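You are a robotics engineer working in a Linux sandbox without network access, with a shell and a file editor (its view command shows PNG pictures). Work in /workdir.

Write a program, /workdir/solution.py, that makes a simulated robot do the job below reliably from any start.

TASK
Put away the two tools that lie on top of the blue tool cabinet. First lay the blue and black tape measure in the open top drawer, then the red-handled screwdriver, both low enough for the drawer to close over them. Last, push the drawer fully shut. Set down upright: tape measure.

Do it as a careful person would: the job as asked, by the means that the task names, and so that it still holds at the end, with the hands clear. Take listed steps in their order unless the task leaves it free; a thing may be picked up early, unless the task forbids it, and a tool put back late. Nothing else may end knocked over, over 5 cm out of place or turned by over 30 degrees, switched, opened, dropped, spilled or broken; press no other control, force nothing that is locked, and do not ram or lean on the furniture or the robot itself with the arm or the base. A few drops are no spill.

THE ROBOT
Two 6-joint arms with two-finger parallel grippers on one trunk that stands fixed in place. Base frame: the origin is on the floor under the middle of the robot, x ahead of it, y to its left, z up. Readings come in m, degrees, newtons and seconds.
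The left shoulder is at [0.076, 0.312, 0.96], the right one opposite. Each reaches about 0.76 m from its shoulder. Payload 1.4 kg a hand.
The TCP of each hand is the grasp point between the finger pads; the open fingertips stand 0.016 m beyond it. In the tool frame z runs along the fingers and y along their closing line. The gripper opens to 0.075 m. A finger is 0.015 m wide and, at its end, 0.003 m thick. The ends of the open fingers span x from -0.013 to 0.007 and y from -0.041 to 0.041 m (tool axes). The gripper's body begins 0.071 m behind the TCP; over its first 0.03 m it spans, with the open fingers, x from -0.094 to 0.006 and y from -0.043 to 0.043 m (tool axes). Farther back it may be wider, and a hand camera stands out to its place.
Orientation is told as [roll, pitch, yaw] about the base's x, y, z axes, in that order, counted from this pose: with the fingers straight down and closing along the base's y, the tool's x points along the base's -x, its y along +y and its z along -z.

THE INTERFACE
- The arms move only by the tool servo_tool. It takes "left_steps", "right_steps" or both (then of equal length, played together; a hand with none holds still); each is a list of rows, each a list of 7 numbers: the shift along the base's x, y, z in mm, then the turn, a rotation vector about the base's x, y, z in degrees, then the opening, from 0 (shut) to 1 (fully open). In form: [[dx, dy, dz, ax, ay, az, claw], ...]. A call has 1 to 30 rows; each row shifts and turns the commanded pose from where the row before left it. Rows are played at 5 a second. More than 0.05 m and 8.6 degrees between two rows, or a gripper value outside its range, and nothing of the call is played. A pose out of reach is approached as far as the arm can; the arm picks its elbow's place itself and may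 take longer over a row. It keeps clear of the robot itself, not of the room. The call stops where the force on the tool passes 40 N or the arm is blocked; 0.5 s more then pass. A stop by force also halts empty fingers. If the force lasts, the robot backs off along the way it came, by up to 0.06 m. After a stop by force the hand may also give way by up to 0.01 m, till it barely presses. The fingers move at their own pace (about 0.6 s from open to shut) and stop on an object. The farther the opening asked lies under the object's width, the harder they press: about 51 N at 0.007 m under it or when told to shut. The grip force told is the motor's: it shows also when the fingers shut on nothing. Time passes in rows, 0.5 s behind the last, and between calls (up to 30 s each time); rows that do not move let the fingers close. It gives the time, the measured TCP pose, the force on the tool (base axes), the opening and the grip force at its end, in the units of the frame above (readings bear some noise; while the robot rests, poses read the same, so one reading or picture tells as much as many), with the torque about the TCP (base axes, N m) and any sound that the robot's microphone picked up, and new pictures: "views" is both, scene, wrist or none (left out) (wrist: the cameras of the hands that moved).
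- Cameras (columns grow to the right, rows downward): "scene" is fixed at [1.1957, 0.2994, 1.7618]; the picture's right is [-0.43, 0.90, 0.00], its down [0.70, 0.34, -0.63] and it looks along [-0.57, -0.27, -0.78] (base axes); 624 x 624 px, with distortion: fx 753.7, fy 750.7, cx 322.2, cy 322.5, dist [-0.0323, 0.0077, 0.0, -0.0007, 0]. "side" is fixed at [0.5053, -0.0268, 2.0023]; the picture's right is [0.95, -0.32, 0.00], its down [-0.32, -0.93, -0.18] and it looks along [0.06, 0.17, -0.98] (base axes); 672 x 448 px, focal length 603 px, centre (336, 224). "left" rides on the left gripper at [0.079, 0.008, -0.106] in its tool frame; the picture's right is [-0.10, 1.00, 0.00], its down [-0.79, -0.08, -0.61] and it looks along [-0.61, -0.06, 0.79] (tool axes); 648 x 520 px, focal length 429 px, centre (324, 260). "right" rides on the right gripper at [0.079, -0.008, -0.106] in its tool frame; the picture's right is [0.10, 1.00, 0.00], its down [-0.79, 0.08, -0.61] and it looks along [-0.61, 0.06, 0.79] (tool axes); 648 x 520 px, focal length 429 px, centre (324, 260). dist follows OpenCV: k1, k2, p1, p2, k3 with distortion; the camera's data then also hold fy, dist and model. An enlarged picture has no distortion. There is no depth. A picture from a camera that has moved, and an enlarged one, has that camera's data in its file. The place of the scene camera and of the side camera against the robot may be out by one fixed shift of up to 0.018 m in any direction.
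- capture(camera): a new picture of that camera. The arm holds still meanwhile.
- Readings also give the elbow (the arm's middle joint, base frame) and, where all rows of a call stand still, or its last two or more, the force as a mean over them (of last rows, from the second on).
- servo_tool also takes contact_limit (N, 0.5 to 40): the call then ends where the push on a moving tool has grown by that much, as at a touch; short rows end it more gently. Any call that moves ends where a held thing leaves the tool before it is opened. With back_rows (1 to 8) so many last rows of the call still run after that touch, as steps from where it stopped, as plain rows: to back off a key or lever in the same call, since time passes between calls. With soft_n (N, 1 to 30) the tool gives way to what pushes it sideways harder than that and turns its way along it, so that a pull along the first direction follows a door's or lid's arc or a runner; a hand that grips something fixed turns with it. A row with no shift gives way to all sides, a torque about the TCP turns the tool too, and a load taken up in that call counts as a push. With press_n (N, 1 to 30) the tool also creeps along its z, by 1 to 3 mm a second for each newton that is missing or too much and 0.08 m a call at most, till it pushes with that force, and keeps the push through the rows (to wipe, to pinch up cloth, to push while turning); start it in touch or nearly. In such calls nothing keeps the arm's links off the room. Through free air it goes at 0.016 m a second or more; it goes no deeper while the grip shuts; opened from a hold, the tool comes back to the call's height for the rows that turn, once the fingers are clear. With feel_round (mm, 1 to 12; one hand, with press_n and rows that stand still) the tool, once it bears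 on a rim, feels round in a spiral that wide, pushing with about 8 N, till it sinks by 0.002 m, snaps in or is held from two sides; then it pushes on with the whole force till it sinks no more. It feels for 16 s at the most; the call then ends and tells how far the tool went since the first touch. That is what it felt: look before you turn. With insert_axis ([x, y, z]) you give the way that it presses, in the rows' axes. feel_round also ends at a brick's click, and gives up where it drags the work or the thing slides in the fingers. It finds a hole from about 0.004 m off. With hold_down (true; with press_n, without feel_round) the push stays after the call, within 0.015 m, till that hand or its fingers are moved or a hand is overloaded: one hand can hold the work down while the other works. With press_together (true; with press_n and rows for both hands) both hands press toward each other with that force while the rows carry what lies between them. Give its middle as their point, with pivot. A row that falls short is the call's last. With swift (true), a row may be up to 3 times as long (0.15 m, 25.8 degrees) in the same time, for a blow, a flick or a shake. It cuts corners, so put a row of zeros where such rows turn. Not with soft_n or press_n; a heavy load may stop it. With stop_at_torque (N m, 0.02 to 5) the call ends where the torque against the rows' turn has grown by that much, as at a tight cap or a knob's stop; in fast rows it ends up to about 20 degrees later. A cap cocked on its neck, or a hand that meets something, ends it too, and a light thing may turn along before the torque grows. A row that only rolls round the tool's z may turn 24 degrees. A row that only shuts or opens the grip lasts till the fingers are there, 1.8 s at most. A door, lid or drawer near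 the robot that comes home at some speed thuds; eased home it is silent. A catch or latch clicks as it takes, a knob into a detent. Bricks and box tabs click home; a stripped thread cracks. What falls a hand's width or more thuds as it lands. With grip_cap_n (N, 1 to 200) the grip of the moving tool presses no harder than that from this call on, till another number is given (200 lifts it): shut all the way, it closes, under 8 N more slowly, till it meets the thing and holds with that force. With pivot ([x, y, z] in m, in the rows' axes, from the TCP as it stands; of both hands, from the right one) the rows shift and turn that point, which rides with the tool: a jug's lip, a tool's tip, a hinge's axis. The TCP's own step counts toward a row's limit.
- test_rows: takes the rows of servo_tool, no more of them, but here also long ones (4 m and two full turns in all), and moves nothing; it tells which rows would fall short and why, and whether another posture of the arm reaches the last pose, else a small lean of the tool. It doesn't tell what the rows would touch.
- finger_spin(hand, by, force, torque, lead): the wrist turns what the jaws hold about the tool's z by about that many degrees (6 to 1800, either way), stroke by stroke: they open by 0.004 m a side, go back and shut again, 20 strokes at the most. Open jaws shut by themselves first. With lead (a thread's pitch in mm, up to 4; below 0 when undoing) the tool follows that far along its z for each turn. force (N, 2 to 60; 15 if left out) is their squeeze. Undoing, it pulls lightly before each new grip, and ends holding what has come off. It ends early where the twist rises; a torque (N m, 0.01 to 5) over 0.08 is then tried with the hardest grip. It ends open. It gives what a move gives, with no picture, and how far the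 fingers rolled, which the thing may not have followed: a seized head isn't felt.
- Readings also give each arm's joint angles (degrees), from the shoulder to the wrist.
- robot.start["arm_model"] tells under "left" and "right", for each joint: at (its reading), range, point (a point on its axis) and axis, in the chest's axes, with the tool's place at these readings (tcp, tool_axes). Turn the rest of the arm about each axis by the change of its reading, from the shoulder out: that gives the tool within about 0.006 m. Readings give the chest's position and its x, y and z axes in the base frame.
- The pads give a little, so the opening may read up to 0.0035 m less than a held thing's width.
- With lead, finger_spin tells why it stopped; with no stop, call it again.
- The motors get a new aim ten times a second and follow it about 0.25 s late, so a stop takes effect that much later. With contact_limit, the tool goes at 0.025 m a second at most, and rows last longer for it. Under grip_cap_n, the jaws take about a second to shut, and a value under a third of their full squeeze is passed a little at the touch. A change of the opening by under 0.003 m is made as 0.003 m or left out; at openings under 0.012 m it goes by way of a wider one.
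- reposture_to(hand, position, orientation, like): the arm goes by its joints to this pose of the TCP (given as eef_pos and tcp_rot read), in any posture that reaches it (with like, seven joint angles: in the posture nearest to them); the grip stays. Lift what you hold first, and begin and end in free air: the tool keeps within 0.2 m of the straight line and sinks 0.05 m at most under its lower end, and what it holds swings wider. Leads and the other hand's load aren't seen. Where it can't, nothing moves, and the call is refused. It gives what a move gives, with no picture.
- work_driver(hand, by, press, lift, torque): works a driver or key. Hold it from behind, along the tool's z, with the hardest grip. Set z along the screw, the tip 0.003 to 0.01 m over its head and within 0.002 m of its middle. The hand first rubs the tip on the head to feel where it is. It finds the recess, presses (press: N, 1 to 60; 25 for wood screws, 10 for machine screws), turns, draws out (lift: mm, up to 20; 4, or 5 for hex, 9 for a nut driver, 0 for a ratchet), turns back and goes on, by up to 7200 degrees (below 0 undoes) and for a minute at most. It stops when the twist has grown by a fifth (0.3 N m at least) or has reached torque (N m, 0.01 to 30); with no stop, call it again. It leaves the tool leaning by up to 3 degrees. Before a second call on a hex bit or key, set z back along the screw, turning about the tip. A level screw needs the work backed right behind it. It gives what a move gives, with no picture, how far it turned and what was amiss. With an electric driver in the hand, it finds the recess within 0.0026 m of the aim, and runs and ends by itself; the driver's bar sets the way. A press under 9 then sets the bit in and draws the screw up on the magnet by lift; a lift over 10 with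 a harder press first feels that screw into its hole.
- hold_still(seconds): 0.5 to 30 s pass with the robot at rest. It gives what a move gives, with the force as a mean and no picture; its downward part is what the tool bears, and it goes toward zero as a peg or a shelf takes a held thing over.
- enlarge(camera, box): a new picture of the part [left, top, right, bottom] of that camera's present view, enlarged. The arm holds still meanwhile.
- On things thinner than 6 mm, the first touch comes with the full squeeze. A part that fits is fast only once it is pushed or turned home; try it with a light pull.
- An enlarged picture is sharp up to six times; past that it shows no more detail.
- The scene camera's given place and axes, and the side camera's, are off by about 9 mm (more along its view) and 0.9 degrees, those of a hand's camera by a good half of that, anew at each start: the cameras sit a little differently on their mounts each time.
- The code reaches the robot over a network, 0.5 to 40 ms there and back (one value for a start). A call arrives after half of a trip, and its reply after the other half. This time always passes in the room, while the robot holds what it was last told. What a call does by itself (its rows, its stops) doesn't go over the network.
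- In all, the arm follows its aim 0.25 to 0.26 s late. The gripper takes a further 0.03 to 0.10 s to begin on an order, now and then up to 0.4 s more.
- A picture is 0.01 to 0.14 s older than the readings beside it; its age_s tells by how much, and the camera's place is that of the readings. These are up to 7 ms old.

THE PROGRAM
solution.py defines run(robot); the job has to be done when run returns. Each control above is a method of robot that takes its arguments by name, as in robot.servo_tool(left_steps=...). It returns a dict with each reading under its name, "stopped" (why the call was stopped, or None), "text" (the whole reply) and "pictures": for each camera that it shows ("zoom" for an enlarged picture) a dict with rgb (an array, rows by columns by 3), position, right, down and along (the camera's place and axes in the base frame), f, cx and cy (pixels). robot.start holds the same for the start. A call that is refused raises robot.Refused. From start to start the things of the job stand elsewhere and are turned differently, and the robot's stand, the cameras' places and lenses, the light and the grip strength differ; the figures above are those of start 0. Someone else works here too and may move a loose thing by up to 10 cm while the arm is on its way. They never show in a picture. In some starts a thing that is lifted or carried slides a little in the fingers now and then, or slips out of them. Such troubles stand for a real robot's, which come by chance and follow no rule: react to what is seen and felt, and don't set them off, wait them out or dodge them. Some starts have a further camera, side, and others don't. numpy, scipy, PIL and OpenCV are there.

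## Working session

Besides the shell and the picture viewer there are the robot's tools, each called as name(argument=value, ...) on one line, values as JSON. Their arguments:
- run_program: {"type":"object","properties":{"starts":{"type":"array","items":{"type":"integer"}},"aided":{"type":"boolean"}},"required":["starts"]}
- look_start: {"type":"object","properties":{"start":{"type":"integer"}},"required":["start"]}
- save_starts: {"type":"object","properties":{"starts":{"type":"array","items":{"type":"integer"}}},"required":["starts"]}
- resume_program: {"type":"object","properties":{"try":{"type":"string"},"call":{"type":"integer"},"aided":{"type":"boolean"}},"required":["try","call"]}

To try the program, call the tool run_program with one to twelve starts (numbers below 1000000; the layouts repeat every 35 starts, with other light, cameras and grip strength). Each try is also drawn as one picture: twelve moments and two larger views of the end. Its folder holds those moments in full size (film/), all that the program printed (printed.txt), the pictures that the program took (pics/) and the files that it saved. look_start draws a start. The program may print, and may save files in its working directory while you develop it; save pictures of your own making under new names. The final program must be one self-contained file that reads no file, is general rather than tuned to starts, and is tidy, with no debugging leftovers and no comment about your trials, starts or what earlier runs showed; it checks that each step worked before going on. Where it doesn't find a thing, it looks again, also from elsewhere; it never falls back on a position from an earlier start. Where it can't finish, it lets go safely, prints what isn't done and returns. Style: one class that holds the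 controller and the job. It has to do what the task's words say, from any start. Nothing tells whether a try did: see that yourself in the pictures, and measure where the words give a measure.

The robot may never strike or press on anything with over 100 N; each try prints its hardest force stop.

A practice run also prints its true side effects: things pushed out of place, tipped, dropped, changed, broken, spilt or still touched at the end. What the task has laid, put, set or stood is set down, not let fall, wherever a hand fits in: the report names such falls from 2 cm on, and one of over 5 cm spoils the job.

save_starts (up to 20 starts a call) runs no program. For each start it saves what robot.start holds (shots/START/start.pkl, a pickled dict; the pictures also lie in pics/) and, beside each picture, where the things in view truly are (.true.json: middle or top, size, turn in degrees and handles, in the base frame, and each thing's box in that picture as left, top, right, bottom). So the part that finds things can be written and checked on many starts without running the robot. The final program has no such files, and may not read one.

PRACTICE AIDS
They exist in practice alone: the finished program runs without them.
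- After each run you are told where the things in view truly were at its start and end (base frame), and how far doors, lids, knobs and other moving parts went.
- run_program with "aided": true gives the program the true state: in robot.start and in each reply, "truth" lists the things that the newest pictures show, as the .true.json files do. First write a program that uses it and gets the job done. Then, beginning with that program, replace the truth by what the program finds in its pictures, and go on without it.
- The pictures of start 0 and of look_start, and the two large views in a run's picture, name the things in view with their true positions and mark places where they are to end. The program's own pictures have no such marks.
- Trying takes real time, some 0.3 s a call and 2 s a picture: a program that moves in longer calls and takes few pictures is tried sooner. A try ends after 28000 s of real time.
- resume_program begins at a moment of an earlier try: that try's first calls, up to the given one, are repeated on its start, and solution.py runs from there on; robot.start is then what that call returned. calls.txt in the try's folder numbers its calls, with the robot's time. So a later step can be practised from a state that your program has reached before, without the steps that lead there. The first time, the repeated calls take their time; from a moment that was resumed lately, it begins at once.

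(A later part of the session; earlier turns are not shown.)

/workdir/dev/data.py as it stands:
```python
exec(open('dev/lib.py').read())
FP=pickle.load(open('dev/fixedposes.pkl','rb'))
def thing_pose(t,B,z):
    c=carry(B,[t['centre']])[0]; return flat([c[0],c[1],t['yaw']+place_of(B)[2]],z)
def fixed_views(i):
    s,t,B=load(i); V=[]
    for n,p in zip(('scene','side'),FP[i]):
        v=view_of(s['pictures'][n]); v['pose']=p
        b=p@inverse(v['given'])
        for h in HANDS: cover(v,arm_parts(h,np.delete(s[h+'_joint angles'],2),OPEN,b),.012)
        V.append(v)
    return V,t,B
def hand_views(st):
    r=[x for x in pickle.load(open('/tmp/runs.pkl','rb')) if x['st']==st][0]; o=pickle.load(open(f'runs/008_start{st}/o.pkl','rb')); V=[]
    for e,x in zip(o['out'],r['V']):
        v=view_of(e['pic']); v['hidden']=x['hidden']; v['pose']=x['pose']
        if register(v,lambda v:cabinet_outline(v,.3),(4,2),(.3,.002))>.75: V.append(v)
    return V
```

```bash
cd /workdir && sed -n 251,490p parts/p6_job.py
```

```text
            tool = shift(x, 0, PULL_HEIGHT - 0.017 + fingertip_drop(tool, 0)) @ tool
            ends.append(shift(0, PULL_FRONT - opening - finger_front(self.hand, tool), 0) @ tool)
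            rating += 0.7 * np.sin(np.radians(heading))
        steps = np.array([difference(last, first) for first, last in zip(*ends)])
        merits = []
        for share in np.linspace(0, 1, 4):
            tools = shift(0, -0.025, 0) @ nudge(share * steps * np.repeat((1, 0), 3))
            tools[:, :3, :3] = tools[:, :3, :3] @ ends[0][:, :3, :3]
            tools[:, :3, 3] += ends[0][:, :3, 3] + share * steps[:, 3:]
            paths = np.stack([tools, shift(0, 0.01, 0) @ tools], 1)
            merits.append(self.merit(paths, self.obstacles(self.things, (1 - share) * self.opening), 0))
        rating += np.min(merits, 0)
        return ends[0][rating.argmax()], ends[1][rating.argmax()], rating.max()

    # ------------------------------------------------------------ the steps

    def line_up(self, plan, *needed):
        """Goes to where the plan starts, then looks and plans anew, till it still starts there; gives the rest of it."""
        for attempt in range(5):
            start, *rest = plan()
            if attempt and apart(start, self.tool()) < 0.04:
                self.settle(start)
                return rest
            self.travel(start)
            self.settle(start, tolerance=0.006)
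            self.survey(*needed)
        raise Setback('things keep changing their places')

    def pick(self, name):
        self.set_fingers(SPAN[name])
        tool, in_hand = self.line_up(lambda: self.plan_grasp(name), name)
        start = self.tool()
        self.firm = name != RULER or bite(in_hand) > BITE / 2
        if not self.firm:
            self.settle(shift(0, 0, 0.018) @ tool, tolerance=0.002)
            tool, aimed = shift(0, 0, min(self.touch_down(tool, 0.018) + 0.004, 0)) @ tool, tool
            in_hand = inverse(tool) @ aimed @ in_hand
        else:
            self.settle(tool, 0.01, 0.002)
        self.set_fingers(0)
        if abs(self.gap() - 0.031) > 0.006:
            self.set_fingers(SPAN[name])
            self.glide(start)
            raise Setback(f'the fingers have missed the {name}')
        if name == RULER and not self.borrowed:
            self.ruler_home, self.borrowed = self.ruler_home if self.is_home(self.things[name]) else self.things[name], True
        self.held, self.in_hand, self.taken_from = name, in_hand, self.things.pop(name)
        self.fallen.pop(name, None)
        LOG('picked', name, TRUTH(self, name, self.tool() @ self.in_hand))
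        self.glide(shift(0, 0, 0.03) @ tool, 0.008)
        if name == RULER:
            start = shift(0, 0, max(TOP + 0.05 - self.taken_from[2, 3], 0.06)) @ tool
        self.settle(start, tolerance=0.008)

    def set_down(self, plan):
        """Carries what is held to the pose that the plan gives, and lets go of it once it bears on the surface."""
        name, (pose,) = self.held, self.line_up(plan)
        start, tool = self.tool(), self.placing(pose)
        self.settle(shift(0, 0, 0.048 if name == TAPE else 0.03) @ tool, 0.012, 0.002)
        if self.touch_down(tool, 0.03) > 0.042:
            self.glide(start)
            raise Setback(f'something is in the way of the {name}')
        self.glide(self.tool(), steer=False)
        self.held, self.things[name] = None, pose
        self.set_fingers(RELEASE)
        self.glide(shift(0, 0, 0.04) @ self.tool(), 0.008)
        self.glide(start)

    def rake(self, name):
        """Draws the thing nearer with one stroke of the ruler."""
        goals = self.goals(name)
        (tools,) = self.line_up(lambda: self.plan_stroke(name, goals), name)
        self.raked[name] += 1
        self.settle(shift(0, 0, 0.022) @ tools[0], 0.01, 0.002)
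        self.glide(tools[0], 0.008, steer=False)
        LOG('at stroke', TRUTH(self, RULER, self.tool() @ self.in_hand))
        STROKELOG(self, name, 0)
        self.play(self.solve(tools[1:])[0], steer=False)
        STROKELOG(self, name, 1)
        LOG('in stroke', TRUTH(self, RULER, self.tool() @ self.in_hand), 'lag', (1000 * difference(self.tool() @ self.in_hand @ shift(.156, 0, 0), tools[-1] @ self.in_hand @ shift(.156, 0, 0))[3:]).round())
        self.glide(tools[-5], 0.006, steer=False)
        self.glide(shift(0, 0, 2 * HALF[name][2] + 0.015) @ tools[-5])

    def drag_ruler(self):
        self.set_fingers(OPEN)
        first, last = self.line_up(self.plan_drag, RULER)
        self.settle(shift(0, 0, 0.018) @ first, 0.01, 0.002)
        self.glide(shift(0, 0, -0.008) @ first, 0.005, steer=False)
        self.glide(shift(0, 0, -0.008) @ last, 0.006, steer=False)
        self.glide(shift(0, 0, 0.045) @ last)

    def is_home(self, ruler):
        away = inverse(self.ruler_home) @ ruler
        return np.linalg.norm(away[:3, 3]) < 0.04 and away[0, 0] > np.cos(np.radians(20))

    def fetch_ruler(self):
        """Takes the next step toward holding the ruler."""
        self.survey(RULER)
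        if self.borrowed and not len(self.grasps(RULER)[0]):
            self.drag_ruler()
        else:
            self.pick(RULER)

    def regrip(self):
        self.set_down(self.plan_seat)
        self.fetch_ruler()

    def return_ruler(self):
        """Takes the next step toward having the ruler lie where it belongs."""
        if self.held:
            try:
                self.plan_return()
            except Setback:
                self.regrip()
            self.set_down(self.plan_return)
        self.survey(RULER)
        if RULER in self.fallen or not self.is_home(self.things[RULER]):
            self.fetch_ruler()
        else:
            self.borrowed = False

    def stow(self, name):
        """Takes the next step toward having the thing set down in the drawer; tells whether that is done."""
        if self.held == name:
            self.set_down(self.plan_berth)
            return False
        self.survey(name)
        if name == TAPE and self.things[TAPE][2, 2] < 0.9:
            raise Setback('the tape measure has toppled')
        inside = self.things[name][2, 3] < TOP
        ease = self.grasps(name)[2].max(initial=-np.inf)
        LOG('stow', name, inside, round(ease, 2))
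        if not inside and ease < (1.2 if self.held else 0) - 0.2 * max(self.raked[name] - 4, 0):
            if not self.held:
                self.fetch_ruler()
            elif not self.firm or apart(inverse(self.in_hand), grips(RULER)[0][0]) > 0.05:
                self.regrip()
            else:
                self.rake(name)
        elif self.borrowed:
            self.return_ruler()
        elif inside and (name not in self.fallen or ease == -np.inf):
            return True
        else:
            self.pick(name)
        return False

    def hand_over(self):
        """Takes the working hand away from the drawer, and makes the other one ready."""
        joints = self.postures(1000, 0.05)
        lane = [(np.eye(4), [[(-HALF_WIDTH, -0.6, 0), (HALF_WIDTH, 0.1, 2)]])]
        self.travel(joints[self.clearance(joints, lane).argmax()])
        self.hand = HANDS[self.hand == HANDS[0]]
        if self.hand not in self.calibrated:
            self.calibrate()

    def shut_drawer(self):
        """Pushes the drawer shut; tells whether it is shut."""
        if self.plan_push()[2] < 1:
            self.hand_over()
        first, last, rating = self.plan_push()
        if not np.isfinite(rating):
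            raise Setback('the drawer cannot be reached')
        self.set_fingers(0)
        self.travel(shift(0, -0.03, 0) @ first)
        self.settle(shift(0, -0.02, 0) @ first)
        self.glide(shift(0, -0.03, 0) @ last, 0.008)
        touched = self.glide(shift(0, 0.06, 0) @ last, 0.004, steer=False, contact_limit=15)
        short = last[1, 3] - self.tool()[1, 3]
        LOG('pushed', touched, round(short, 4))
        self.glide(shift(0, -0.05, 0) @ self.tool())
        self.rise()
        self.opening = max(short, 0)
        return short < 0.008

    def get_ready(self):
        """Finds the cabinet, frees the hands, and calibrates the one that is nearer to the top."""
        self.find_cabinet()
        distances = {}
        for self.hand in HANDS:
            distances[self.hand] = abs(self.axis() - 0.5j * DEPTH)
            if self.clearance(self.joints(), self.obstacles()[:2]) < 0.06:
                self.rise()
        self.hand = min(distances, key=distances.get)
        self.calibrate()
        return True

    def let_go(self):
        """Lays down what is held, where it came from if possible, and lifts the hand clear."""
        for plan in (self.plan_return, self.plan_berth):
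            with suppress(Setback):
                if self.held:
                    self.set_down(plan)
        with suppress(Setback):
            if self.held:
                self.touch_down(self.tool(), self.tool()[2, 3] - FLOOR + 0.01)
        self.held = None
        self.set_fingers(OPEN)
        with suppress(Setback):
            self.rise()

    def persist(self, step, *arguments):
        """Repeats the step till it tells that its work is done; after setbacks, plans may pass closer to things."""
        setbacks = []
        for _ in range(50):
            self.leeway = 0.009 if len(setbacks) < 3 else 0.004
            try:
                if step(*arguments):
                    return
            except Setback as setback:
                setbacks.append(setback)
                LOG('SETBACK', setback)
                if len(setbacks) > 7:
                    raise
                print(f'Trying again, as {setback}.')
        raise Setback('it takes too many attempts')

    def work(self):
        to_do = {'put the tape measure away': (self.stow, TAPE), 'put the screwdriver away': (self.stow, SCREWDRIVER),
                 'shut the drawer': (self.shut_drawer,)}
        try:
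            self.persist(self.get_ready)
            for name in list(to_do):
                self.persist(*to_do[name])
                del to_do[name]
            print('Both tools are in the drawer, and it is shut.')
        except (Setback, self.robot.Refused) as reason:
            if self.calibrated:
                self.let_go()
            undone = list(to_do) + ['lay the ruler back'] * self.borrowed
            print(f"Stopped, as {reason}. Not done: {', '.join(undone)}.")
        for name in self.fallen:
            print(f'The {name} has fallen and could not be set down again.')


def run(robot):
    Job(robot).work()
```

```bash
cd /workdir && cat parts/p3_things.py parts/p4_plans.py
```

```text
# ---------------------------------------------------------------- the things

# A thing's frame lies at its middle, with x along its length and z up as it normally rests.
# Its marks are patches of its surface: point, normal, colour, whether it has that colour, area.
IS_BLUE, IS_RED, IS_BRIGHT, IS_GREEN = range(4)


def marks(points, normals, colour, coloured, area):
    points = np.asarray(points, float).reshape(-1, 3)
    columns = [np.broadcast_to(value, len(points)) for value in (colour, coloured, area)]
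    return np.c_[points, np.broadcast_to(normals, points.shape), np.transpose(columns)]


def hoop(axis, centre, radius, count):
    """Points on a circle about the axis, and their outward normals."""
    normals = turn(axis, np.arange(count) * 360 / count)[:, :3, (axis + 1) % 3]
    return np.asarray(centre) + radius * normals, normals


def tape_marks():
    """A dark case with a blue disc on each side, partly covered by a label or a clip, and a blue button."""
    parts, button = [], np.array([0.022, 0, 0.0275])
    for y in (-0.016, 0.015):
        centre, side = (-0.002, y, 0), (0, np.sign(y), 0)
        parts += [marks(hoop(Y, centre, 0.0225, 16)[0], side, IS_BLUE, 1, 65e-6),
                  marks(hoop(Y, centre, 0.013, 8)[0], side, IS_BLUE, 0.6, 80e-6),
                  marks(hoop(Y, centre, 0.0325, 16)[0], side, IS_BLUE, 0, 65e-6),
                  marks(*hoop(Y, centre, 0.0265, 16), IS_BLUE, 0.8, 35e-6)]
    for y in (-0.006, 0.006):
        band = marks(*hoop(Y, (0, y, 0), 0.034, 14), IS_BLUE, 0, 150e-6)
        parts.append(band[np.linalg.norm(band[:, :3] - button, axis=1) > 0.014])
    points, normals = hoop(Z, (0, 0, 0), 0.0055, 6)
    slope = turn(Y, 40)
    parts.append(marks(carry(slope, points) + button, carry(slope, 0.7 * normals + [0, 0, 0.7]), IS_BLUE, 1, 90e-6))
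    return np.vstack(parts)


def screwdriver_marks():
    """A handle that is red at both ends and dark between, and a bright shaft."""
    parts = [marks(hoop(X, (x, 0, 0), radius, 6)[0], (sign, 0, 0), IS_RED, True, area)
             for x, radius, sign, area in ((-0.101, 0.008, -1, 100e-6), (0.001, 0.008, 1, 60e-6))]
    for x, radius, red, length in ((-0.096, 0.014, True, 0.009), (-0.088, 0.015, True, 0.009),
                                   (-0.079, 0.015, False, 0.012), (-0.054, 0.015, False, 0.03),
                                   (-0.029, 0.013, False, 0.012), (-0.019, 0.012, True, 0.012),
                                   (-0.005, 0.012, True, 0.012)):
        parts.append(marks(*hoop(X, (x, 0, 0), radius, 10), IS_RED, red, length * radius * 0.63))
    shaft = np.linspace((0.012, 0, -0.001), (0.085, 0, -0.003), 10)
    return np.vstack(parts + [marks(shaft, (0, 0, 0), IS_BRIGHT, True, 50e-6)])


def strip_marks(length, width, colour):
    """A coloured strip, seen from either face, with a margin around it that has not that colour."""
    x, y = grid(np.linspace(-1, 1, 21) * (length / 2 - 0.003), np.linspace(-1, 1, 5))
    border = np.resize([0.0008, 0.0025, 0.0045], len(x)) * np.minimum(width / 0.015, 1)
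    y = np.sign(y) * (width / 2 + np.where(np.abs(y) == 1, border, -border))
    ends, sides = grid(np.array([-0.005, -0.001, 0.001, 0.005]) + length / 2, np.array([-0.3, 0, 0.3]) * width)
    x, y = np.r_[x, ends, -ends], np.r_[y, sides, sides]
    inside = (np.abs(x) < length / 2) & (np.abs(y) < width / 2)
    return np.vstack([marks(np.c_[x, y, 0 * x], (0, 0, side), colour, inside, length * width / inside.sum())
                      for side in (1, -1)])


def block(half, radius):
    """Spheres of one radius that fill a box of these half sizes."""
    axes = [np.linspace(radius - h, h - radius, int(np.ceil((h - radius) / radius / 0.8)) + 1) for h in half]
    centres = np.stack(grid(*axes), -1)
    return np.c_[centres, np.full(len(centres), radius)]


TAPE, SCREWDRIVER, RULER, PENCIL = 'tape measure', 'screwdriver', 'ruler', 'pencil'
HALF = {TAPE: np.array([0.036, 0.016, 0.0335]), SCREWDRIVER: np.array([0.102, 0.017, 0.0155]),
        RULER: np.array([0.156, 0.017, 0.0015]), PENCIL: np.array([0.086, 0.004, 0.004])}
MARKS = {TAPE: tape_marks(), SCREWDRIVER: screwdriver_marks(),
         RULER: strip_marks(0.312, 0.034, IS_BLUE), PENCIL: strip_marks(0.15, 0.007, IS_GREEN)}
BOXES = {name: [[-half, half]] for name, half in HALF.items()}
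BOXES[SCREWDRIVER] = [[-HALF[SCREWDRIVER], (0.002, 0.017, 0.0155)], [(0, -0.004, -0.007), (0.102, 0.004, 0.003)]]
BODY = {TAPE: block(HALF[TAPE], 0.016),
        SCREWDRIVER: np.vstack([beads((-0.086, 0, 0, 0.0165), (-0.011, 0, 0, 0.014), 6),
                                beads((0.008, 0, -0.001, 0.004), (0.098, 0, -0.003, 0.004), 9)]),
        RULER: np.vstack([beads((-0.154, y, 0, 0.002), (0.154, y, 0, 0.002), 24) for y in (-0.015, 0.015)]),
        PENCIL: beads((-0.082, 0, 0, 0.004), (0.082, 0, 0, 0.004), 14)}
CARRIED = dict(BODY, **{name: np.vstack([BODY[name], BODY[name] - (0, 0, drop, 0)])  # it may slide in the fingers
                        for name, drop in ((TAPE, 0.03), (SCREWDRIVER, 0.015))})
AT_REST = [(TOP, 0, 0), (FLOOR, 0, 0)]  # attitudes: the height of the lowest corner, the pitch and the roll
SEATED = (TOP, 1.6, 0)                  # that of the ruler with its near end across the rim
FALLEN = {TAPE: [(level, 0, roll) for level in (TOP, FLOOR) for roll in (-90, 90)],
          SCREWDRIVER: [(TOP, -5, 0), (FLOOR, -15, 0), (FLOOR, 15, 0), (FLOOR, -35, 0), (FLOOR, 35, 0)],
          RULER: [(TOP, 4, 0), (TOP, 12, 0), (0.9, 15, 0)] + [(FLOOR, pitch, 0) for pitch in (10, 18, 26, 34, 42)]}
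LEAST = {TAPE: (120, 0.45), SCREWDRIVER: (200, 0.5), RULER: (400, 0.3), PENCIL: (60, 0.15)}  # evidence, and its share


def surface_bounds(level, opening):
    """The corners of the mat on top, or of the part of the drawer's floor that lies in the open."""
    if level == TOP:
        return np.array([(RIM_WIDTH - HALF_WIDTH, RIM_WIDTH), (HALF_WIDTH - RIM_WIDTH, DEPTH - RIM_WIDTH)])
    return np.array([(-DRAWER_HALF_WIDTH, DRAWER_INSIDE - opening), (DRAWER_HALF_WIDTH, 0.0)])


def room_within(spheres, bounds):
    """How far the spheres keep inside the bounds, seen from above."""
    inside = np.minimum(spheres[..., :2] - bounds[0], bounds[1] - spheres[..., :2]).min(-1)
    return (inside - spheres[..., 3]).min(-1)


def prepare(view, opening):
    """Adds to a view whose pose is known how far each pixel can see, and maps of the things' colours."""
    boxes, looks = cabinet_boxes(opening)
    size, step = view['hidden'].shape[::-1], 4
    coarse = size[0] // step, size[1] // step
    pixels = (np.indices(coarse[::-1])[::-1].reshape(2, -1).T + 0.5) * size / coarse - 0.5
    box, depth = first_hits(view['pose'][:3, 3], rays(view, pixels), boxes)
    maps = np.minimum(depth, 9), np.isfinite(depth) & (looks[box] == OTHER), np.isfinite(depth) & (looks[box] != OTHER)
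    depth, plain, painted = (cv2.resize(image.reshape(coarse[::-1]).astype(np.float32), size,
                                        interpolation=cv2.INTER_NEAREST) for image in maps)
    red, green, blue = np.moveaxis(view['rgb'], -1, 0)
    light = view['rgb'].mean(-1)
    around = cv2.medianBlur(np.clip(light, 0, 255).astype(np.uint8), 21)
    colours = [((blue - red) / (np.minimum(blue + red, 140) + 20) - 0.03) / 0.15,
               (view['red'] - 0.08) / 0.14, (light / (around + 10.0) - 1.05) / 0.3,
               ((green - np.maximum(red, blue)) / (green + red + 20) - 0.02) / 0.06]
    view['colours'] = np.clip(np.stack(colours, -1), 0, 1).astype(np.float32)
    view['sight'] = cv2.dilate(depth, np.ones((5, 5)))
    view['plain'] = cv2.erode(plain, np.ones((9, 9))) > 0
    view['painted'] = cv2.dilate(painted, np.ones((5, 5)))


def evidence(views, name, poses):
    """For each pose of the thing, how well the views bear it out, and how well they could at best."""
    patches = MARKS[name]
    colour, coloured, area = patches[:, 6].astype(int), patches[:, 7], patches[:, 8]
    points = carry(poses, patches[:, :3])
    normals = patches[:, 3:6] @ np.swapaxes(poses[:, :3, :3], 1, 2)
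    score, possible = np.zeros(len(poses)), np.zeros(len(poses))
    for view in views:
        pixels, depth = project(view, points.reshape(-1, 3))
        pixels, depth = pixels.reshape(points.shape[:2] + (2,)), depth.reshape(points.shape[:2])
        toward = view['pose'][:3, 3] - poses[:, :3, 3]
        distance = np.linalg.norm(toward, axis=1)
        facing = (normals @ (toward / distance[:, None])[..., None])[..., 0] + ~patches[:, 3:6].any(1)
        seen = (depth > 0.03) & (depth < sample(view['sight'], pixels) + 0.01) & (sample(view['hidden'], pixels) == 0)
        seen &= (colour != IS_BLUE) | (sample(view['painted'], pixels) == 0)
        weight = 1e6 * area * np.maximum(facing, 0) * seen * np.minimum(view['focal'][0] / distance / 700, 2)[:, None]
        value = sample(view['colours'], pixels)[:, np.arange(len(patches)), colour]
        score += (weight * (coloured * (value - 0.4 * coloured) - 0.6 * (coloured == 0) * value)).sum(1)
        possible += (weight * coloured ** 2 * 0.6).sum(1)
    return score, possible


def lying(name, numbers):
    """Poses from six numbers each: a place, the height of the thing's lowest corner, its pitch and its roll."""
    attitude = turn(Y, numbers[..., 4]) @ turn(X, numbers[..., 5])
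    return flat(numbers[..., :3], numbers[..., 3] + np.abs(attitude[..., 2, :3]) @ HALF[name]) @ attitude


def attitude_of(name, pose):
    """The height of the thing's lowest corner, its pitch and its roll."""
    up = pose[2, :3]
    return np.r_[pose[2, 3] - np.abs(up) @ HALF[name], np.degrees([-np.arcsin(up[X]), np.arctan2(up[Y], up[Z])])]


def guesses(views, name, attitudes, random):
    """Numbers for poses in these attitudes, each of which puts a coloured mark on a pixel of its colour."""
    patches, found = MARKS[name][(MARKS[name][:, 7] > 0) & (MARKS[name][:, 6] != IS_BRIGHT)], []
    for view in views:
        coloured = view['colours'][..., int(patches[0, 6])] > 0.6
        pixels = np.argwhere(coloured & view['plain'] & (view['hidden'] == 0))[:, ::-1]
        pixels = random.choice(pixels, min(4 * len(pixels), 500 * len(attitudes)))
        numbers = np.c_[0 * pixels, random.uniform(-180, 180, len(pixels)), random.choice(attitudes, len(pixels))]
        spots = carry(lying(name, numbers), random.choice(patches, (len(pixels), 1))[..., :3])[:, 0]
        numbers[:, :2] = on_plane(view, pixels, spots[:, 2])[:, :2] - spots[:, :2]
        found.append(numbers)
    return np.vstack(found)


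def supported(numbers, opening):
    """Whether the numbers put the thing's middle over the top or in the drawer, at a height at which it can lie there."""
    place, level = numbers[:, :2], numbers[:, 3]
    top, drawer = surface_bounds(TOP, 0), surface_bounds(FLOOR, opening) + [(0, 0), (0, 0.1)]
    on_top, in_drawer = (((place > low) & (place < high)).all(1) for low, high in (top, drawer))
    return on_top & (level > TOP - 0.004) & (level < TOP + 0.03) | in_drawer & (level > FLOOR - 0.004) & (level < 0.93)


def search(views, name, known, may_have_fallen, opening, random):
    """The likeliest pose of the thing, and its evidence.

    It most likely lies where it was known to be, else at rest somewhere else, and least likely as after a fall."""
    slide = np.array([0.008, 0.008, 0.5 / HALF[name][0], 1e-9, 1e-9, 1e-9])
    tumble = slide + (name != TAPE) * np.array([0, 0, 0, 0.004, 0.4 / HALF[name][0], 8 * (name == RULER)])
    results = [(0.0, None, 0.0, 0.0)]

    def rate(numbers):
        rating, possible = np.full(len(numbers), -1e5), supported(numbers, opening)
        rating[possible] = evidence(views, name, lying(name, numbers[possible]))[0]
        return rating

    def follow(starts, spread, trust):
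        if len(starts):
            best = climb(rate, starts, spread, random)[None]
            results.append((trust * rate(best)[0], lying(name, best)[0], *np.ravel(evidence(views, name, lying(name, best)))))

    if known is not None:
        numbers = np.r_[place_of(known), attitude_of(name, known)]
        at_rest = np.abs((numbers[3:] - [*AT_REST, SEATED]) * (1000, 1, 1)).max(1).min() < 0.1
        spread = slide if at_rest else tumble
        follow(numbers + random.normal(size=(200, 6)) * spread, spread, 1.5 if at_rest else 0.8)
    _, _, score, possible = results[-1]
    if score < max(3 * LEAST[name][0], 0.6 * possible):
        follow(guesses(views, name, AT_REST, random), slide, 1.0)
        if may_have_fallen and name in FALLEN:
            follow(guesses(views, name, FALLEN[name], random), tumble, 0.8)
    return max(results, key=lambda result: result[0])[1:]

# ---------------------------------------------------------------- grips and strokes

SPAN = {TAPE: OPEN, SCREWDRIVER: OPEN, RULER: 0.056}  # the fingers' gap before a grasp
RELEASE = 0.052                                       # their gap on letting go
APPROACH, HOVER = 0.075, 0.135                        # the straight ways to a grasp and down into the drawer
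BITE = 0.012                                          # how far the fingertips pass the ruler in a firm grip
NO_LOAD = np.zeros((0, 4))


def leaning(heading, tilt):
    """Tool orientations: the fingers point down and lean toward the heading, and they close across it."""
    return turn(Z, heading) @ turn(Y, -np.asarray(tilt, float)) @ DOWN


def fingertip_drop(tool, gap):
    """How far the lowest corner of the fingertips lies below the TCP."""
    corners = np.stack(grid((0.003, -0.01), (-gap / 2, gap / 2), [0.016]), -1)
    return -(corners @ tool[..., 2, :3, None])[..., 0].min(-1)


def finger_front(hand, tool):
    """How far the shut fingers reach ahead of the TCP, into the cabinet, at the height of the drawer's pull."""
    spheres = np.vstack(gripper_parts(hand, 0)[:2])
    spheres = moved_spheres(tool, np.linspace(spheres[:-1], spheres[1:], 5).reshape(-1, 4))
    level = np.abs(spheres[..., 2] - PULL_HEIGHT) < 0.011
    return np.where(level, spheres[..., 1] + spheres[..., 3] - tool[..., None, 1, 3], -0.03).max(-1)


def bite(in_hand):
    """How far the fingertips reach beyond the lower face of the ruler, given its pose in the tool."""
    return -carry(inverse(in_hand), [FINGERTIP])[0, 2] - HALF[RULER][2]


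def raised(pose, heights):
    """Each pose at each of these heights above itself, along a new last axis."""
    return shift(0, 0, np.asarray(heights, float)) @ pose[..., None, :, :]


def backed(pose, distances):
    """Each tool pose drawn back along the fingers by each of these distances, along a new last axis."""
    return pose[..., None, :, :] @ shift(0, 0, -np.asarray(distances, float))


def apart(poses, pose):
    """How far the gripper has to go from the pose to each of the poses."""
    points = [(0, 0, 0), (0.08, 0, -0.12), (-0.08, 0, -0.07)]
    return np.linalg.norm(carry(poses, points) - carry(pose, points), axis=-1).max(-1)


def grips(name):
    """Tool poses in the thing's frame before and after the fingers have squared it, and how poor each is."""
    if name == RULER:
        tilt, spot, depth = grid((45, 40, 50, 35, 55, 30, 60, 20, 10), (0.022, 0.036, 0.05, 0.075, 0.1, 0.13), (BITE, 0))
        tool = shift(spot - HALF[RULER][0], 0, -HALF[RULER][2] - depth) @ leaning(0, tilt) @ shift(*-FINGERTIP)
        return tool, tool, np.minimum(np.abs(tilt - 45) / 5 + np.abs(spot - 0.022) / 0.03, 3) + 3 * (depth == 0)
    end, slant, bank, tilt, spot = grid((0, 180), np.arange(-30, 31, 7.5), (-8, 0, 8), np.arange(-40, 66, 5), (0, 1, 2))
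    tool = leaning(end, tilt)
    askew = turn(Z, slant) @ turn(X, bank) @ tool
    if name == TAPE:
        point = shift(-0.01 * (spot == 2) * np.cos(np.radians(end)) * np.sign(tilt), 0, 0.009 * spot - 0.003)
    else:
        point = shift(np.choose(spot, (-0.046, -0.054, -0.062)), 0, fingertip_drop(askew, OPEN) - HALF[name][2] + 0.002)
    return point @ askew, point @ tool, (slant / 25) ** 2 + (bank / 10) ** 2 + (tilt / 70) ** 2 + 0.15 * spot


# Seen from above, as complex numbers: the centre of friction, its radius, and the circles that make up the outline,
# with their radii and the heights up to which the ruler's edge takes hold of them.
FOOTPRINT = {TAPE: (0.0, 0.034, np.add(*grid((-0.026, 0, 0.026), (-0.007j, 0.007j))), np.full(6, 0.008), np.ones(6)),
             SCREWDRIVER: (-0.016, 0.015, np.r_[np.linspace(-0.086, -0.012, 6), np.linspace(0.006, 0.097, 14)] + 0j,
                           np.r_[0.016, 0.016, 0.015, 0.015, 0.014, 0.012, np.full(14, 0.004)],
                           np.r_[np.full(6, 0.02), np.linspace(0.012, 0.007, 14)])}


def pushed(name, centre, facing, stroke, friction):
    """Where a thing's centre of friction goes, and how it faces, as the ruler moves along each stroke.

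    The strokes tell, step by step, where the ruler's far end is, which way it points, and its height and gradient."""
    middle, radius, circles, radii, tops = FOOTPRINT[name]
    tips, directions, heights, gradient = stroke
    strokes = np.arange(len(tips))
    centre, facing = np.broadcast_to(centre, len(tips)), np.broadcast_to(facing, len(tips))
    centres, facings = [centre], [facing]
    for tip, along, height, motion in zip(tips.T[1:], directions.T[1:], heights.T[1:], np.diff(tips).T):
        for _ in range(2):
            spots = (centre[:, None] + facing[:, None] * (circles - middle) - tip[:, None]) / along[:, None]
            away = spots - np.minimum(spots.real, 0)
            edge = np.maximum(height, 0)[:, None] - gradient * np.minimum(spots.real, 0)
            depth = np.where(edge < tops, radii + 0.0015 - np.abs(away), 0)
            deepest = strokes, depth.argmax(1)
            normal = np.exp(1j * np.angle(away[deepest])) * along
            lever = facing * (circles - middle)[deepest[1]] - radii[deepest[1]] * normal
            turning = (normal * lever.conj()) / radius
            push = np.maximum(depth[deepest], 0) / (1 + turning.imag ** 2)
            slip = (motion / normal).imag - push * turning.imag * turning.real
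            drag = np.clip(slip / (1 + turning.real ** 2), -friction * push, friction * push)
            centre = centre + normal * (push + 1j * drag)
            facing = facing * np.exp(1j * (push * turning.imag + drag * turning.real) / radius)
            motion = 0 * motion
        centres.append(centre)
        facings.append(facing)
    return np.transpose(centres), np.transpose(facings)


def on_mat(name, pose):
    """A thing's centre of friction and the way it faces."""
    facing = np.exp(1j * np.radians(place_of(pose)[..., 2]))
    return pose[..., 0, 3] + 1j * pose[..., 1, 3] + facing * FOOTPRINT[name][0], facing


def shortfall(centres, facings, goals):
    """How far a thing has to be pushed and turned to lie amid the goals."""
    distances = np.abs(centres[:, None] - goals[0]) + 0.06 * np.abs(np.angle(facings[:, None] / goals[1]))
    return np.sort(distances)[:, :8].mean(1)


# A stroke's numbers: the ruler's angle to the arm, how far its end passes the thing, the angle between the stroke and
# the ruler's normal, the stroke's length, how far the ruler turns on the way, its slope and its lean.
STROKE_LOW = np.array([-120, -0.01, -45, 0.03, -30, 3, 0])
STROKE_HIGH = np.array([120, 0.11, 45, 0.15, 30, 10, 30])
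STANDOFF = 0.018


def strokes(name, centre, facing, axis, numbers, steps):
    """The strokes with these numbers, and the poses of the ruler on its edge along them.

    The ruler's far end bears lightly on the mat, but for where the ruler has to pass over the rim."""
    angle, overshoot, swerve, length, twist, slope, lean = np.clip(numbers, STROKE_LOW, STROKE_HIGH).T[..., None]
    middle, _, circles, radii, _ = FOOTPRINT[name]
    side, share, gradient = np.where(angle > 0, 1, -1), np.linspace(0, 1, steps), np.tan(np.radians(slope))
    along = np.exp(1j * (np.angle(centre - axis) + np.radians(angle)))
    spots = facing * (circles - middle) / along
    behind = np.where(spots.real - radii < overshoot + STANDOFF, radii - side * spots.imag, 0).max(1, keepdims=True)
    heading = 1j * side * np.exp(1j * side * np.radians(swerve))
    tips = centre + along * (overshoot - 1j * side * (behind + STANDOFF) + heading * length * share)
    directions = along * np.exp(1j * side * np.radians(twist) * share)
    back = np.linspace(0, 0.2, 11)
    edge = tips[..., None] - back * directions[..., None]
    off_mat = (np.abs(edge.real) > HALF_WIDTH - 0.022) | (np.abs(edge.imag - DEPTH / 2) > DEPTH / 2 - 0.022)
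    heights = np.where(off_mat, 0.011 - back * gradient[..., None], -1).max(-1, initial=-0.005)
    attitude = turn(Z, np.degrees(np.angle(directions))) @ turn(Y, slope) @ turn(X, -side * (90 - lean))
    corner = shift(-HALF[RULER][0], -side * HALF[RULER][1], 0)
    return (tips, directions, heights, gradient), shift(tips.real, tips.imag, TOP + heights) @ attitude @ corner


def stroke_cost(name, centre, facing, axis, numbers, goals, others):
    """What is left to do after each stroke, over the likely errors; more if the thing is jammed, passed over or left still."""
    (tips, directions, heights, gradient), _ = strokes(name, centre, facing, axis, numbers, 40)
    middle, _, circles, radii, _ = FOOTPRINT[name]
    costs = []
    for slide, skew, friction in ((0.016, 5, 0.2), (-0.006, -5, 0.2), (0.016, -5, 0.5), (-0.006, 5, 0.5)):
        centres, facings = pushed(name, centre + slide * directions[:, 0], facing * np.exp(1j * np.radians(skew)),
                                  (tips, directions, heights + 0.004 * (skew > 0), gradient), friction)
        spots = centres[:, ::13, None] + facings[:, ::13, None] * (circles - middle)
        spheres = np.stack(np.broadcast_arrays(spots.real, spots.imag, TOP + 0.015, radii), -1)
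        room = np.minimum(room_within(spheres, surface_bounds(TOP, 0)), gaps(spheres, others).min(-1))
        cramped = np.maximum(0.04 - room, 0)
        left = shortfall(centres[:, -1], facings[:, -1], goals) + 4 * np.maximum(np.abs(centres[:, -1] - axis) - 0.88, 0)
        still = np.maximum(0.04 - np.abs(spots[:, -1] - spots[:, 0]).max(1), 0)
        costs.append(left + 2 * cramped[:, -1] + 2 * (cramped.max(1) - cramped[:, 0]) + 1.5 * still)
    passing = np.abs(tips - centres) * gradient + np.maximum(heights, 0)
    too_high = np.maximum(passing[:, 10:].mean(1) - 0.008, 0)
    return (np.mean(costs, 0) + np.max(costs, 0)) / 2 + 0.05 * np.abs(tips[:, -1] - tips[:, 0]) + 6 * too_high


def paced(hand, corners, pace):
    """Joint angles along a path through the corners, a row apart: the hand goes about pace metres in each."""
    fine = np.vstack([np.linspace(one, other, 40) for one, other in zip(corners, corners[1:])])
    tools = links(hand, fine)[3]
    points = carry(tools, [(0, 0, 0), (0.2, 0, -0.15), (-0.1, 0, 0.1), (0, 0.2, -0.15)])
    effort = np.r_[0, np.cumsum(np.linalg.norm(np.diff(points, axis=0), axis=-1).max(1) / pace + 1e-9)]
    share = np.linspace(0, 1, int(effort[-1] * 1.2) + 3)[1:]
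    eased = effort[-1] * (share - 0.2 * np.sin(2 * np.pi * share) / (2 * np.pi))
    return np.transpose([np.interp(eased, effort, angles) for angles in fine.T])
```

```bash
cd /workdir && cat dev/log.py dev/ed.py dev/fake.py dev/replay.py; ls dev shots; ls runs | tail -30
```

```text
np.set_printoptions(suppress=True,linewidth=250)
_LOG=open('log.txt','w')
def LOG(*a): print(*a,file=_LOG,flush=True)
def EXTRA(s): return '%.0fs '%s['clock']+' '.join(l[:110] for l in s['text'].split('\n') if l.strip() and not l.startswith(('left_','right_','clock','chest','left joints','right joints','stops so far')))[:200]
_TN={'tape measure':'tape measure','screwdriver':'cross screwdriver','ruler':'ruler','pencil':'pencil'}
def _things(s):
    t=s.get('truth')
    if t is None: return {}
    t=t['things'] if isinstance(t,dict) else t
    return {x['name']:x for x in t}
_SEEN={}
_CAP=[0]; _LOOKS=[]
def LOGLOOK(j):
    import pickle,copy
    d={k:v for k,v in j.__dict__.items() if k not in ('robot','state')}
    d['state']={k:v for k,v in j.state.items() if k!='pictures'}
    _LOOKS.append((_CAP[0],copy.deepcopy(d),_things(j.robot.start))); LOG('  looknr',len(_LOOKS)-1); pickle.dump(_LOOKS,open('looks.pkl','wb'))
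def LOGSTATE(j,r):
    _CAP[0]+=1
    j.state['_new']=0
    _SEEN.update(_things(r))
def TRUTH(j,name,pose):
    _SEEN.update(_things(j.state) if j.state.get('_new',1) else {}); j.state['_new']=0
    T0=_things(j.robot.start)
    if not T0 or pose is None: return ''
    d=T0['top tool cabinet drawer inside']; B=inverse(flat([*d['top'][:2],d['yaw']])@shift(0,.081,0))
    t=_SEEN.get(_TN[name])
    if t is None: return '(no truth)'
    c=carry(B,[t['centre']])[0]; yaw=wrap(t['yaw']+place_of(B)[2])
    return 'TRUE %s yaw %.0f tilt %s foot %.4f | err mm %s yaw %.0f'%(c.round(3),yaw,t['tilt'],t['foot_top_z'][0],((pose[:3,3]-c)*1000).round(),wrap(place_of(pose)[2]-yaw,180))
def PREDICT(j,name):
    c,f=on_mat(name,j.things[name]); st,_=strokes(name,c,f,j.axis(),j.stroke[None],50); out=[]
    for mu in (.15,.5):
        cs,fs=pushed(name,c,f,st,mu); m=cs[0,-1]-fs[0,-1]*FOOTPRINT[name][0]; out.append('(%.3f %.3f %.0f)'%(m.real,m.imag,np.degrees(np.angle(fs[0,-1]))))
    return 'predict '+' '.join(out)
_ST=[]
def STROKELOG(j,name,k):
    import pickle
    T0=_things(j.robot.start)
    if not T0: return
    d=T0['top tool cabinet drawer inside']; B=inverse(flat([*d['top'][:2],d['yaw']])@shift(0,.081,0))
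    _SEEN.update(_things(j.state)); tr={}
    for n in (name,RULER):
        t=_SEEN.get(_TN[n]); tr[n]=(carry(B,[t['centre']])[0],wrap(t['yaw']+place_of(B)[2]),t['tilt'],t['foot_top_z'][0])
    if k==0: _ST.append(dict(name=name,stroke=j.stroke,axis=j.axis(),pose=j.things[name],true=[]))
    _ST[-1]['true'].append(tr); pickle.dump(_ST,open('strokes.pkl','wb'))
class Resumed:
    """dev shim: gives a resumed run a start with pictures"""
    def __init__(s,r):
        s.r=r; st=dict(r.hold_still(seconds=.5)); st['pictures']={}; tr=[]
        for c in ('scene','side'):
            try: x=r.capture(camera=c); st['pictures'][c]=x['pictures'][c]; tr+=list(_things(x).values())
            except r.Refused: pass
        if tr: st['truth']=tr
        s.start=st
    def __getattr__(s,k): return getattr(s.r,k)
def sub(f,a,b):
    f={'1':'p1_geometry','2':'p2_vision','3':'p3_things','4':'p4_plans','5':'p5_job','6':'p6_job'}.get(str(f),f)
    f='/workdir/parts/%s.py'%f if f[0]=='p' else f
    s=open(f).read(); assert s.count(a)==1,(f,a,s.count(a)); open(f,'w').write(s.replace(a,b))
exec(open('dev/data.py').read())
def LOG(*a): pass
def EXTRA(s): return ''
TN={TAPE:'tape measure',SCREWDRIVER:'cross screwdriver',RULER:'ruler',PENCIL:'pencil'}
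class Fake:
    def __init__(s,start): s.start=start
def job(i):
    s,t,B=load(i); j=Job(Fake(s)); j.base={h:B for h in HANDS}; j.opening=.3
    j.hand=min(HANDS,key=lambda h:np.linalg.norm(carry(B,[YAW_AXIS[h]])[0,:2]-(0,.2)))
    j.things={n:thing_pose(t[TN[n]],B,TOP+HALF[n][2]) for n in (TAPE,SCREWDRIVER)}
    j.things[RULER]=flat([-.074,-.1197,16],FLOOR+.0015); j.things[PENCIL]=flat([-.152,-.2347,0],FLOOR+.004)
    if j.hand=='right': j.things[RULER]=j.things[RULER]@turn(Z,180)
    return j
def TRUTH(*a): return ''
def PREDICT(*a): return ''
def LOGSTATE(*a): pass
def STROKELOG(*a): pass
def LOGLOOK(*a): pass
exec(open('dev/fake.py').read())
import os
def LOG(*a): print(*a)
class Rep:
    def __init__(s,d,k,state):
        s.files=sorted((f for f in glob.glob(d+'/pics/*.png') if not os.path.basename(f).startswith('000_')),key=lambda f:int(os.path.basename(f).split('_')[0])); s.k=k; s.start=state
    def capture(s,camera):
        f=s.files[s.k]; s.k+=1; assert f.endswith(camera+'.png'),(f,camera)
        p=json.load(open(f[:-4]+'.json')); p['rgb']=cv2.imread(f)[:,:,::-1].copy(); return {'pictures':{camera:p}}
def looks(run):
    d=sorted(glob.glob(f'runs/*{run}'))[-1]; return d,pickle.load(open(d+'/looks.pkl','rb'))
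def at(run,n):
    d,L=looks(run); k,state,T0=L[n]; j=Job.__new__(Job); j.__dict__.update(state); j.robot=Rep(d,k,state['state']); return j
dev:
D.pkl
base.py
build.sh
calib.pkl
calib.py
calib2.py
calib3.py
data.py
e2.py
e3.py
e4.py
e5.py
e6.py
ed.py
fake.py
fitdims.py
fitpush.py
fixedposes.pkl
lib.py
list.py
log.py
mont.py
rakeall.sh
reach.py
replay.py
sheet.py
show.py
t.py
t_cab.py
t_inspect.py
t_map.py
t_plan.py
t_rad.py
t_rake.py
t_seat.py
t_strokes.py
t_things.py
tools.py
x_drag.py
x_flip.py
x_resume.py

shots:
0
1
10
11
12
13
14
15
16
17
18
19
2
3
4
5
6
7
8
9
012_start14
012_start17
012_start3
013_start14
014_start0
014_start14
014_start16
014_start3
014_start4
015_start17
016_start12
016_start14
016_start17
017_start12
017_start17
018_start12
018_start14
018_start17
019_start0
019_start10
019_start12
019_start16
019_start2
019_start8
020_start1
020_start11
020_start13
020_start15
020_start8
020_start9
```

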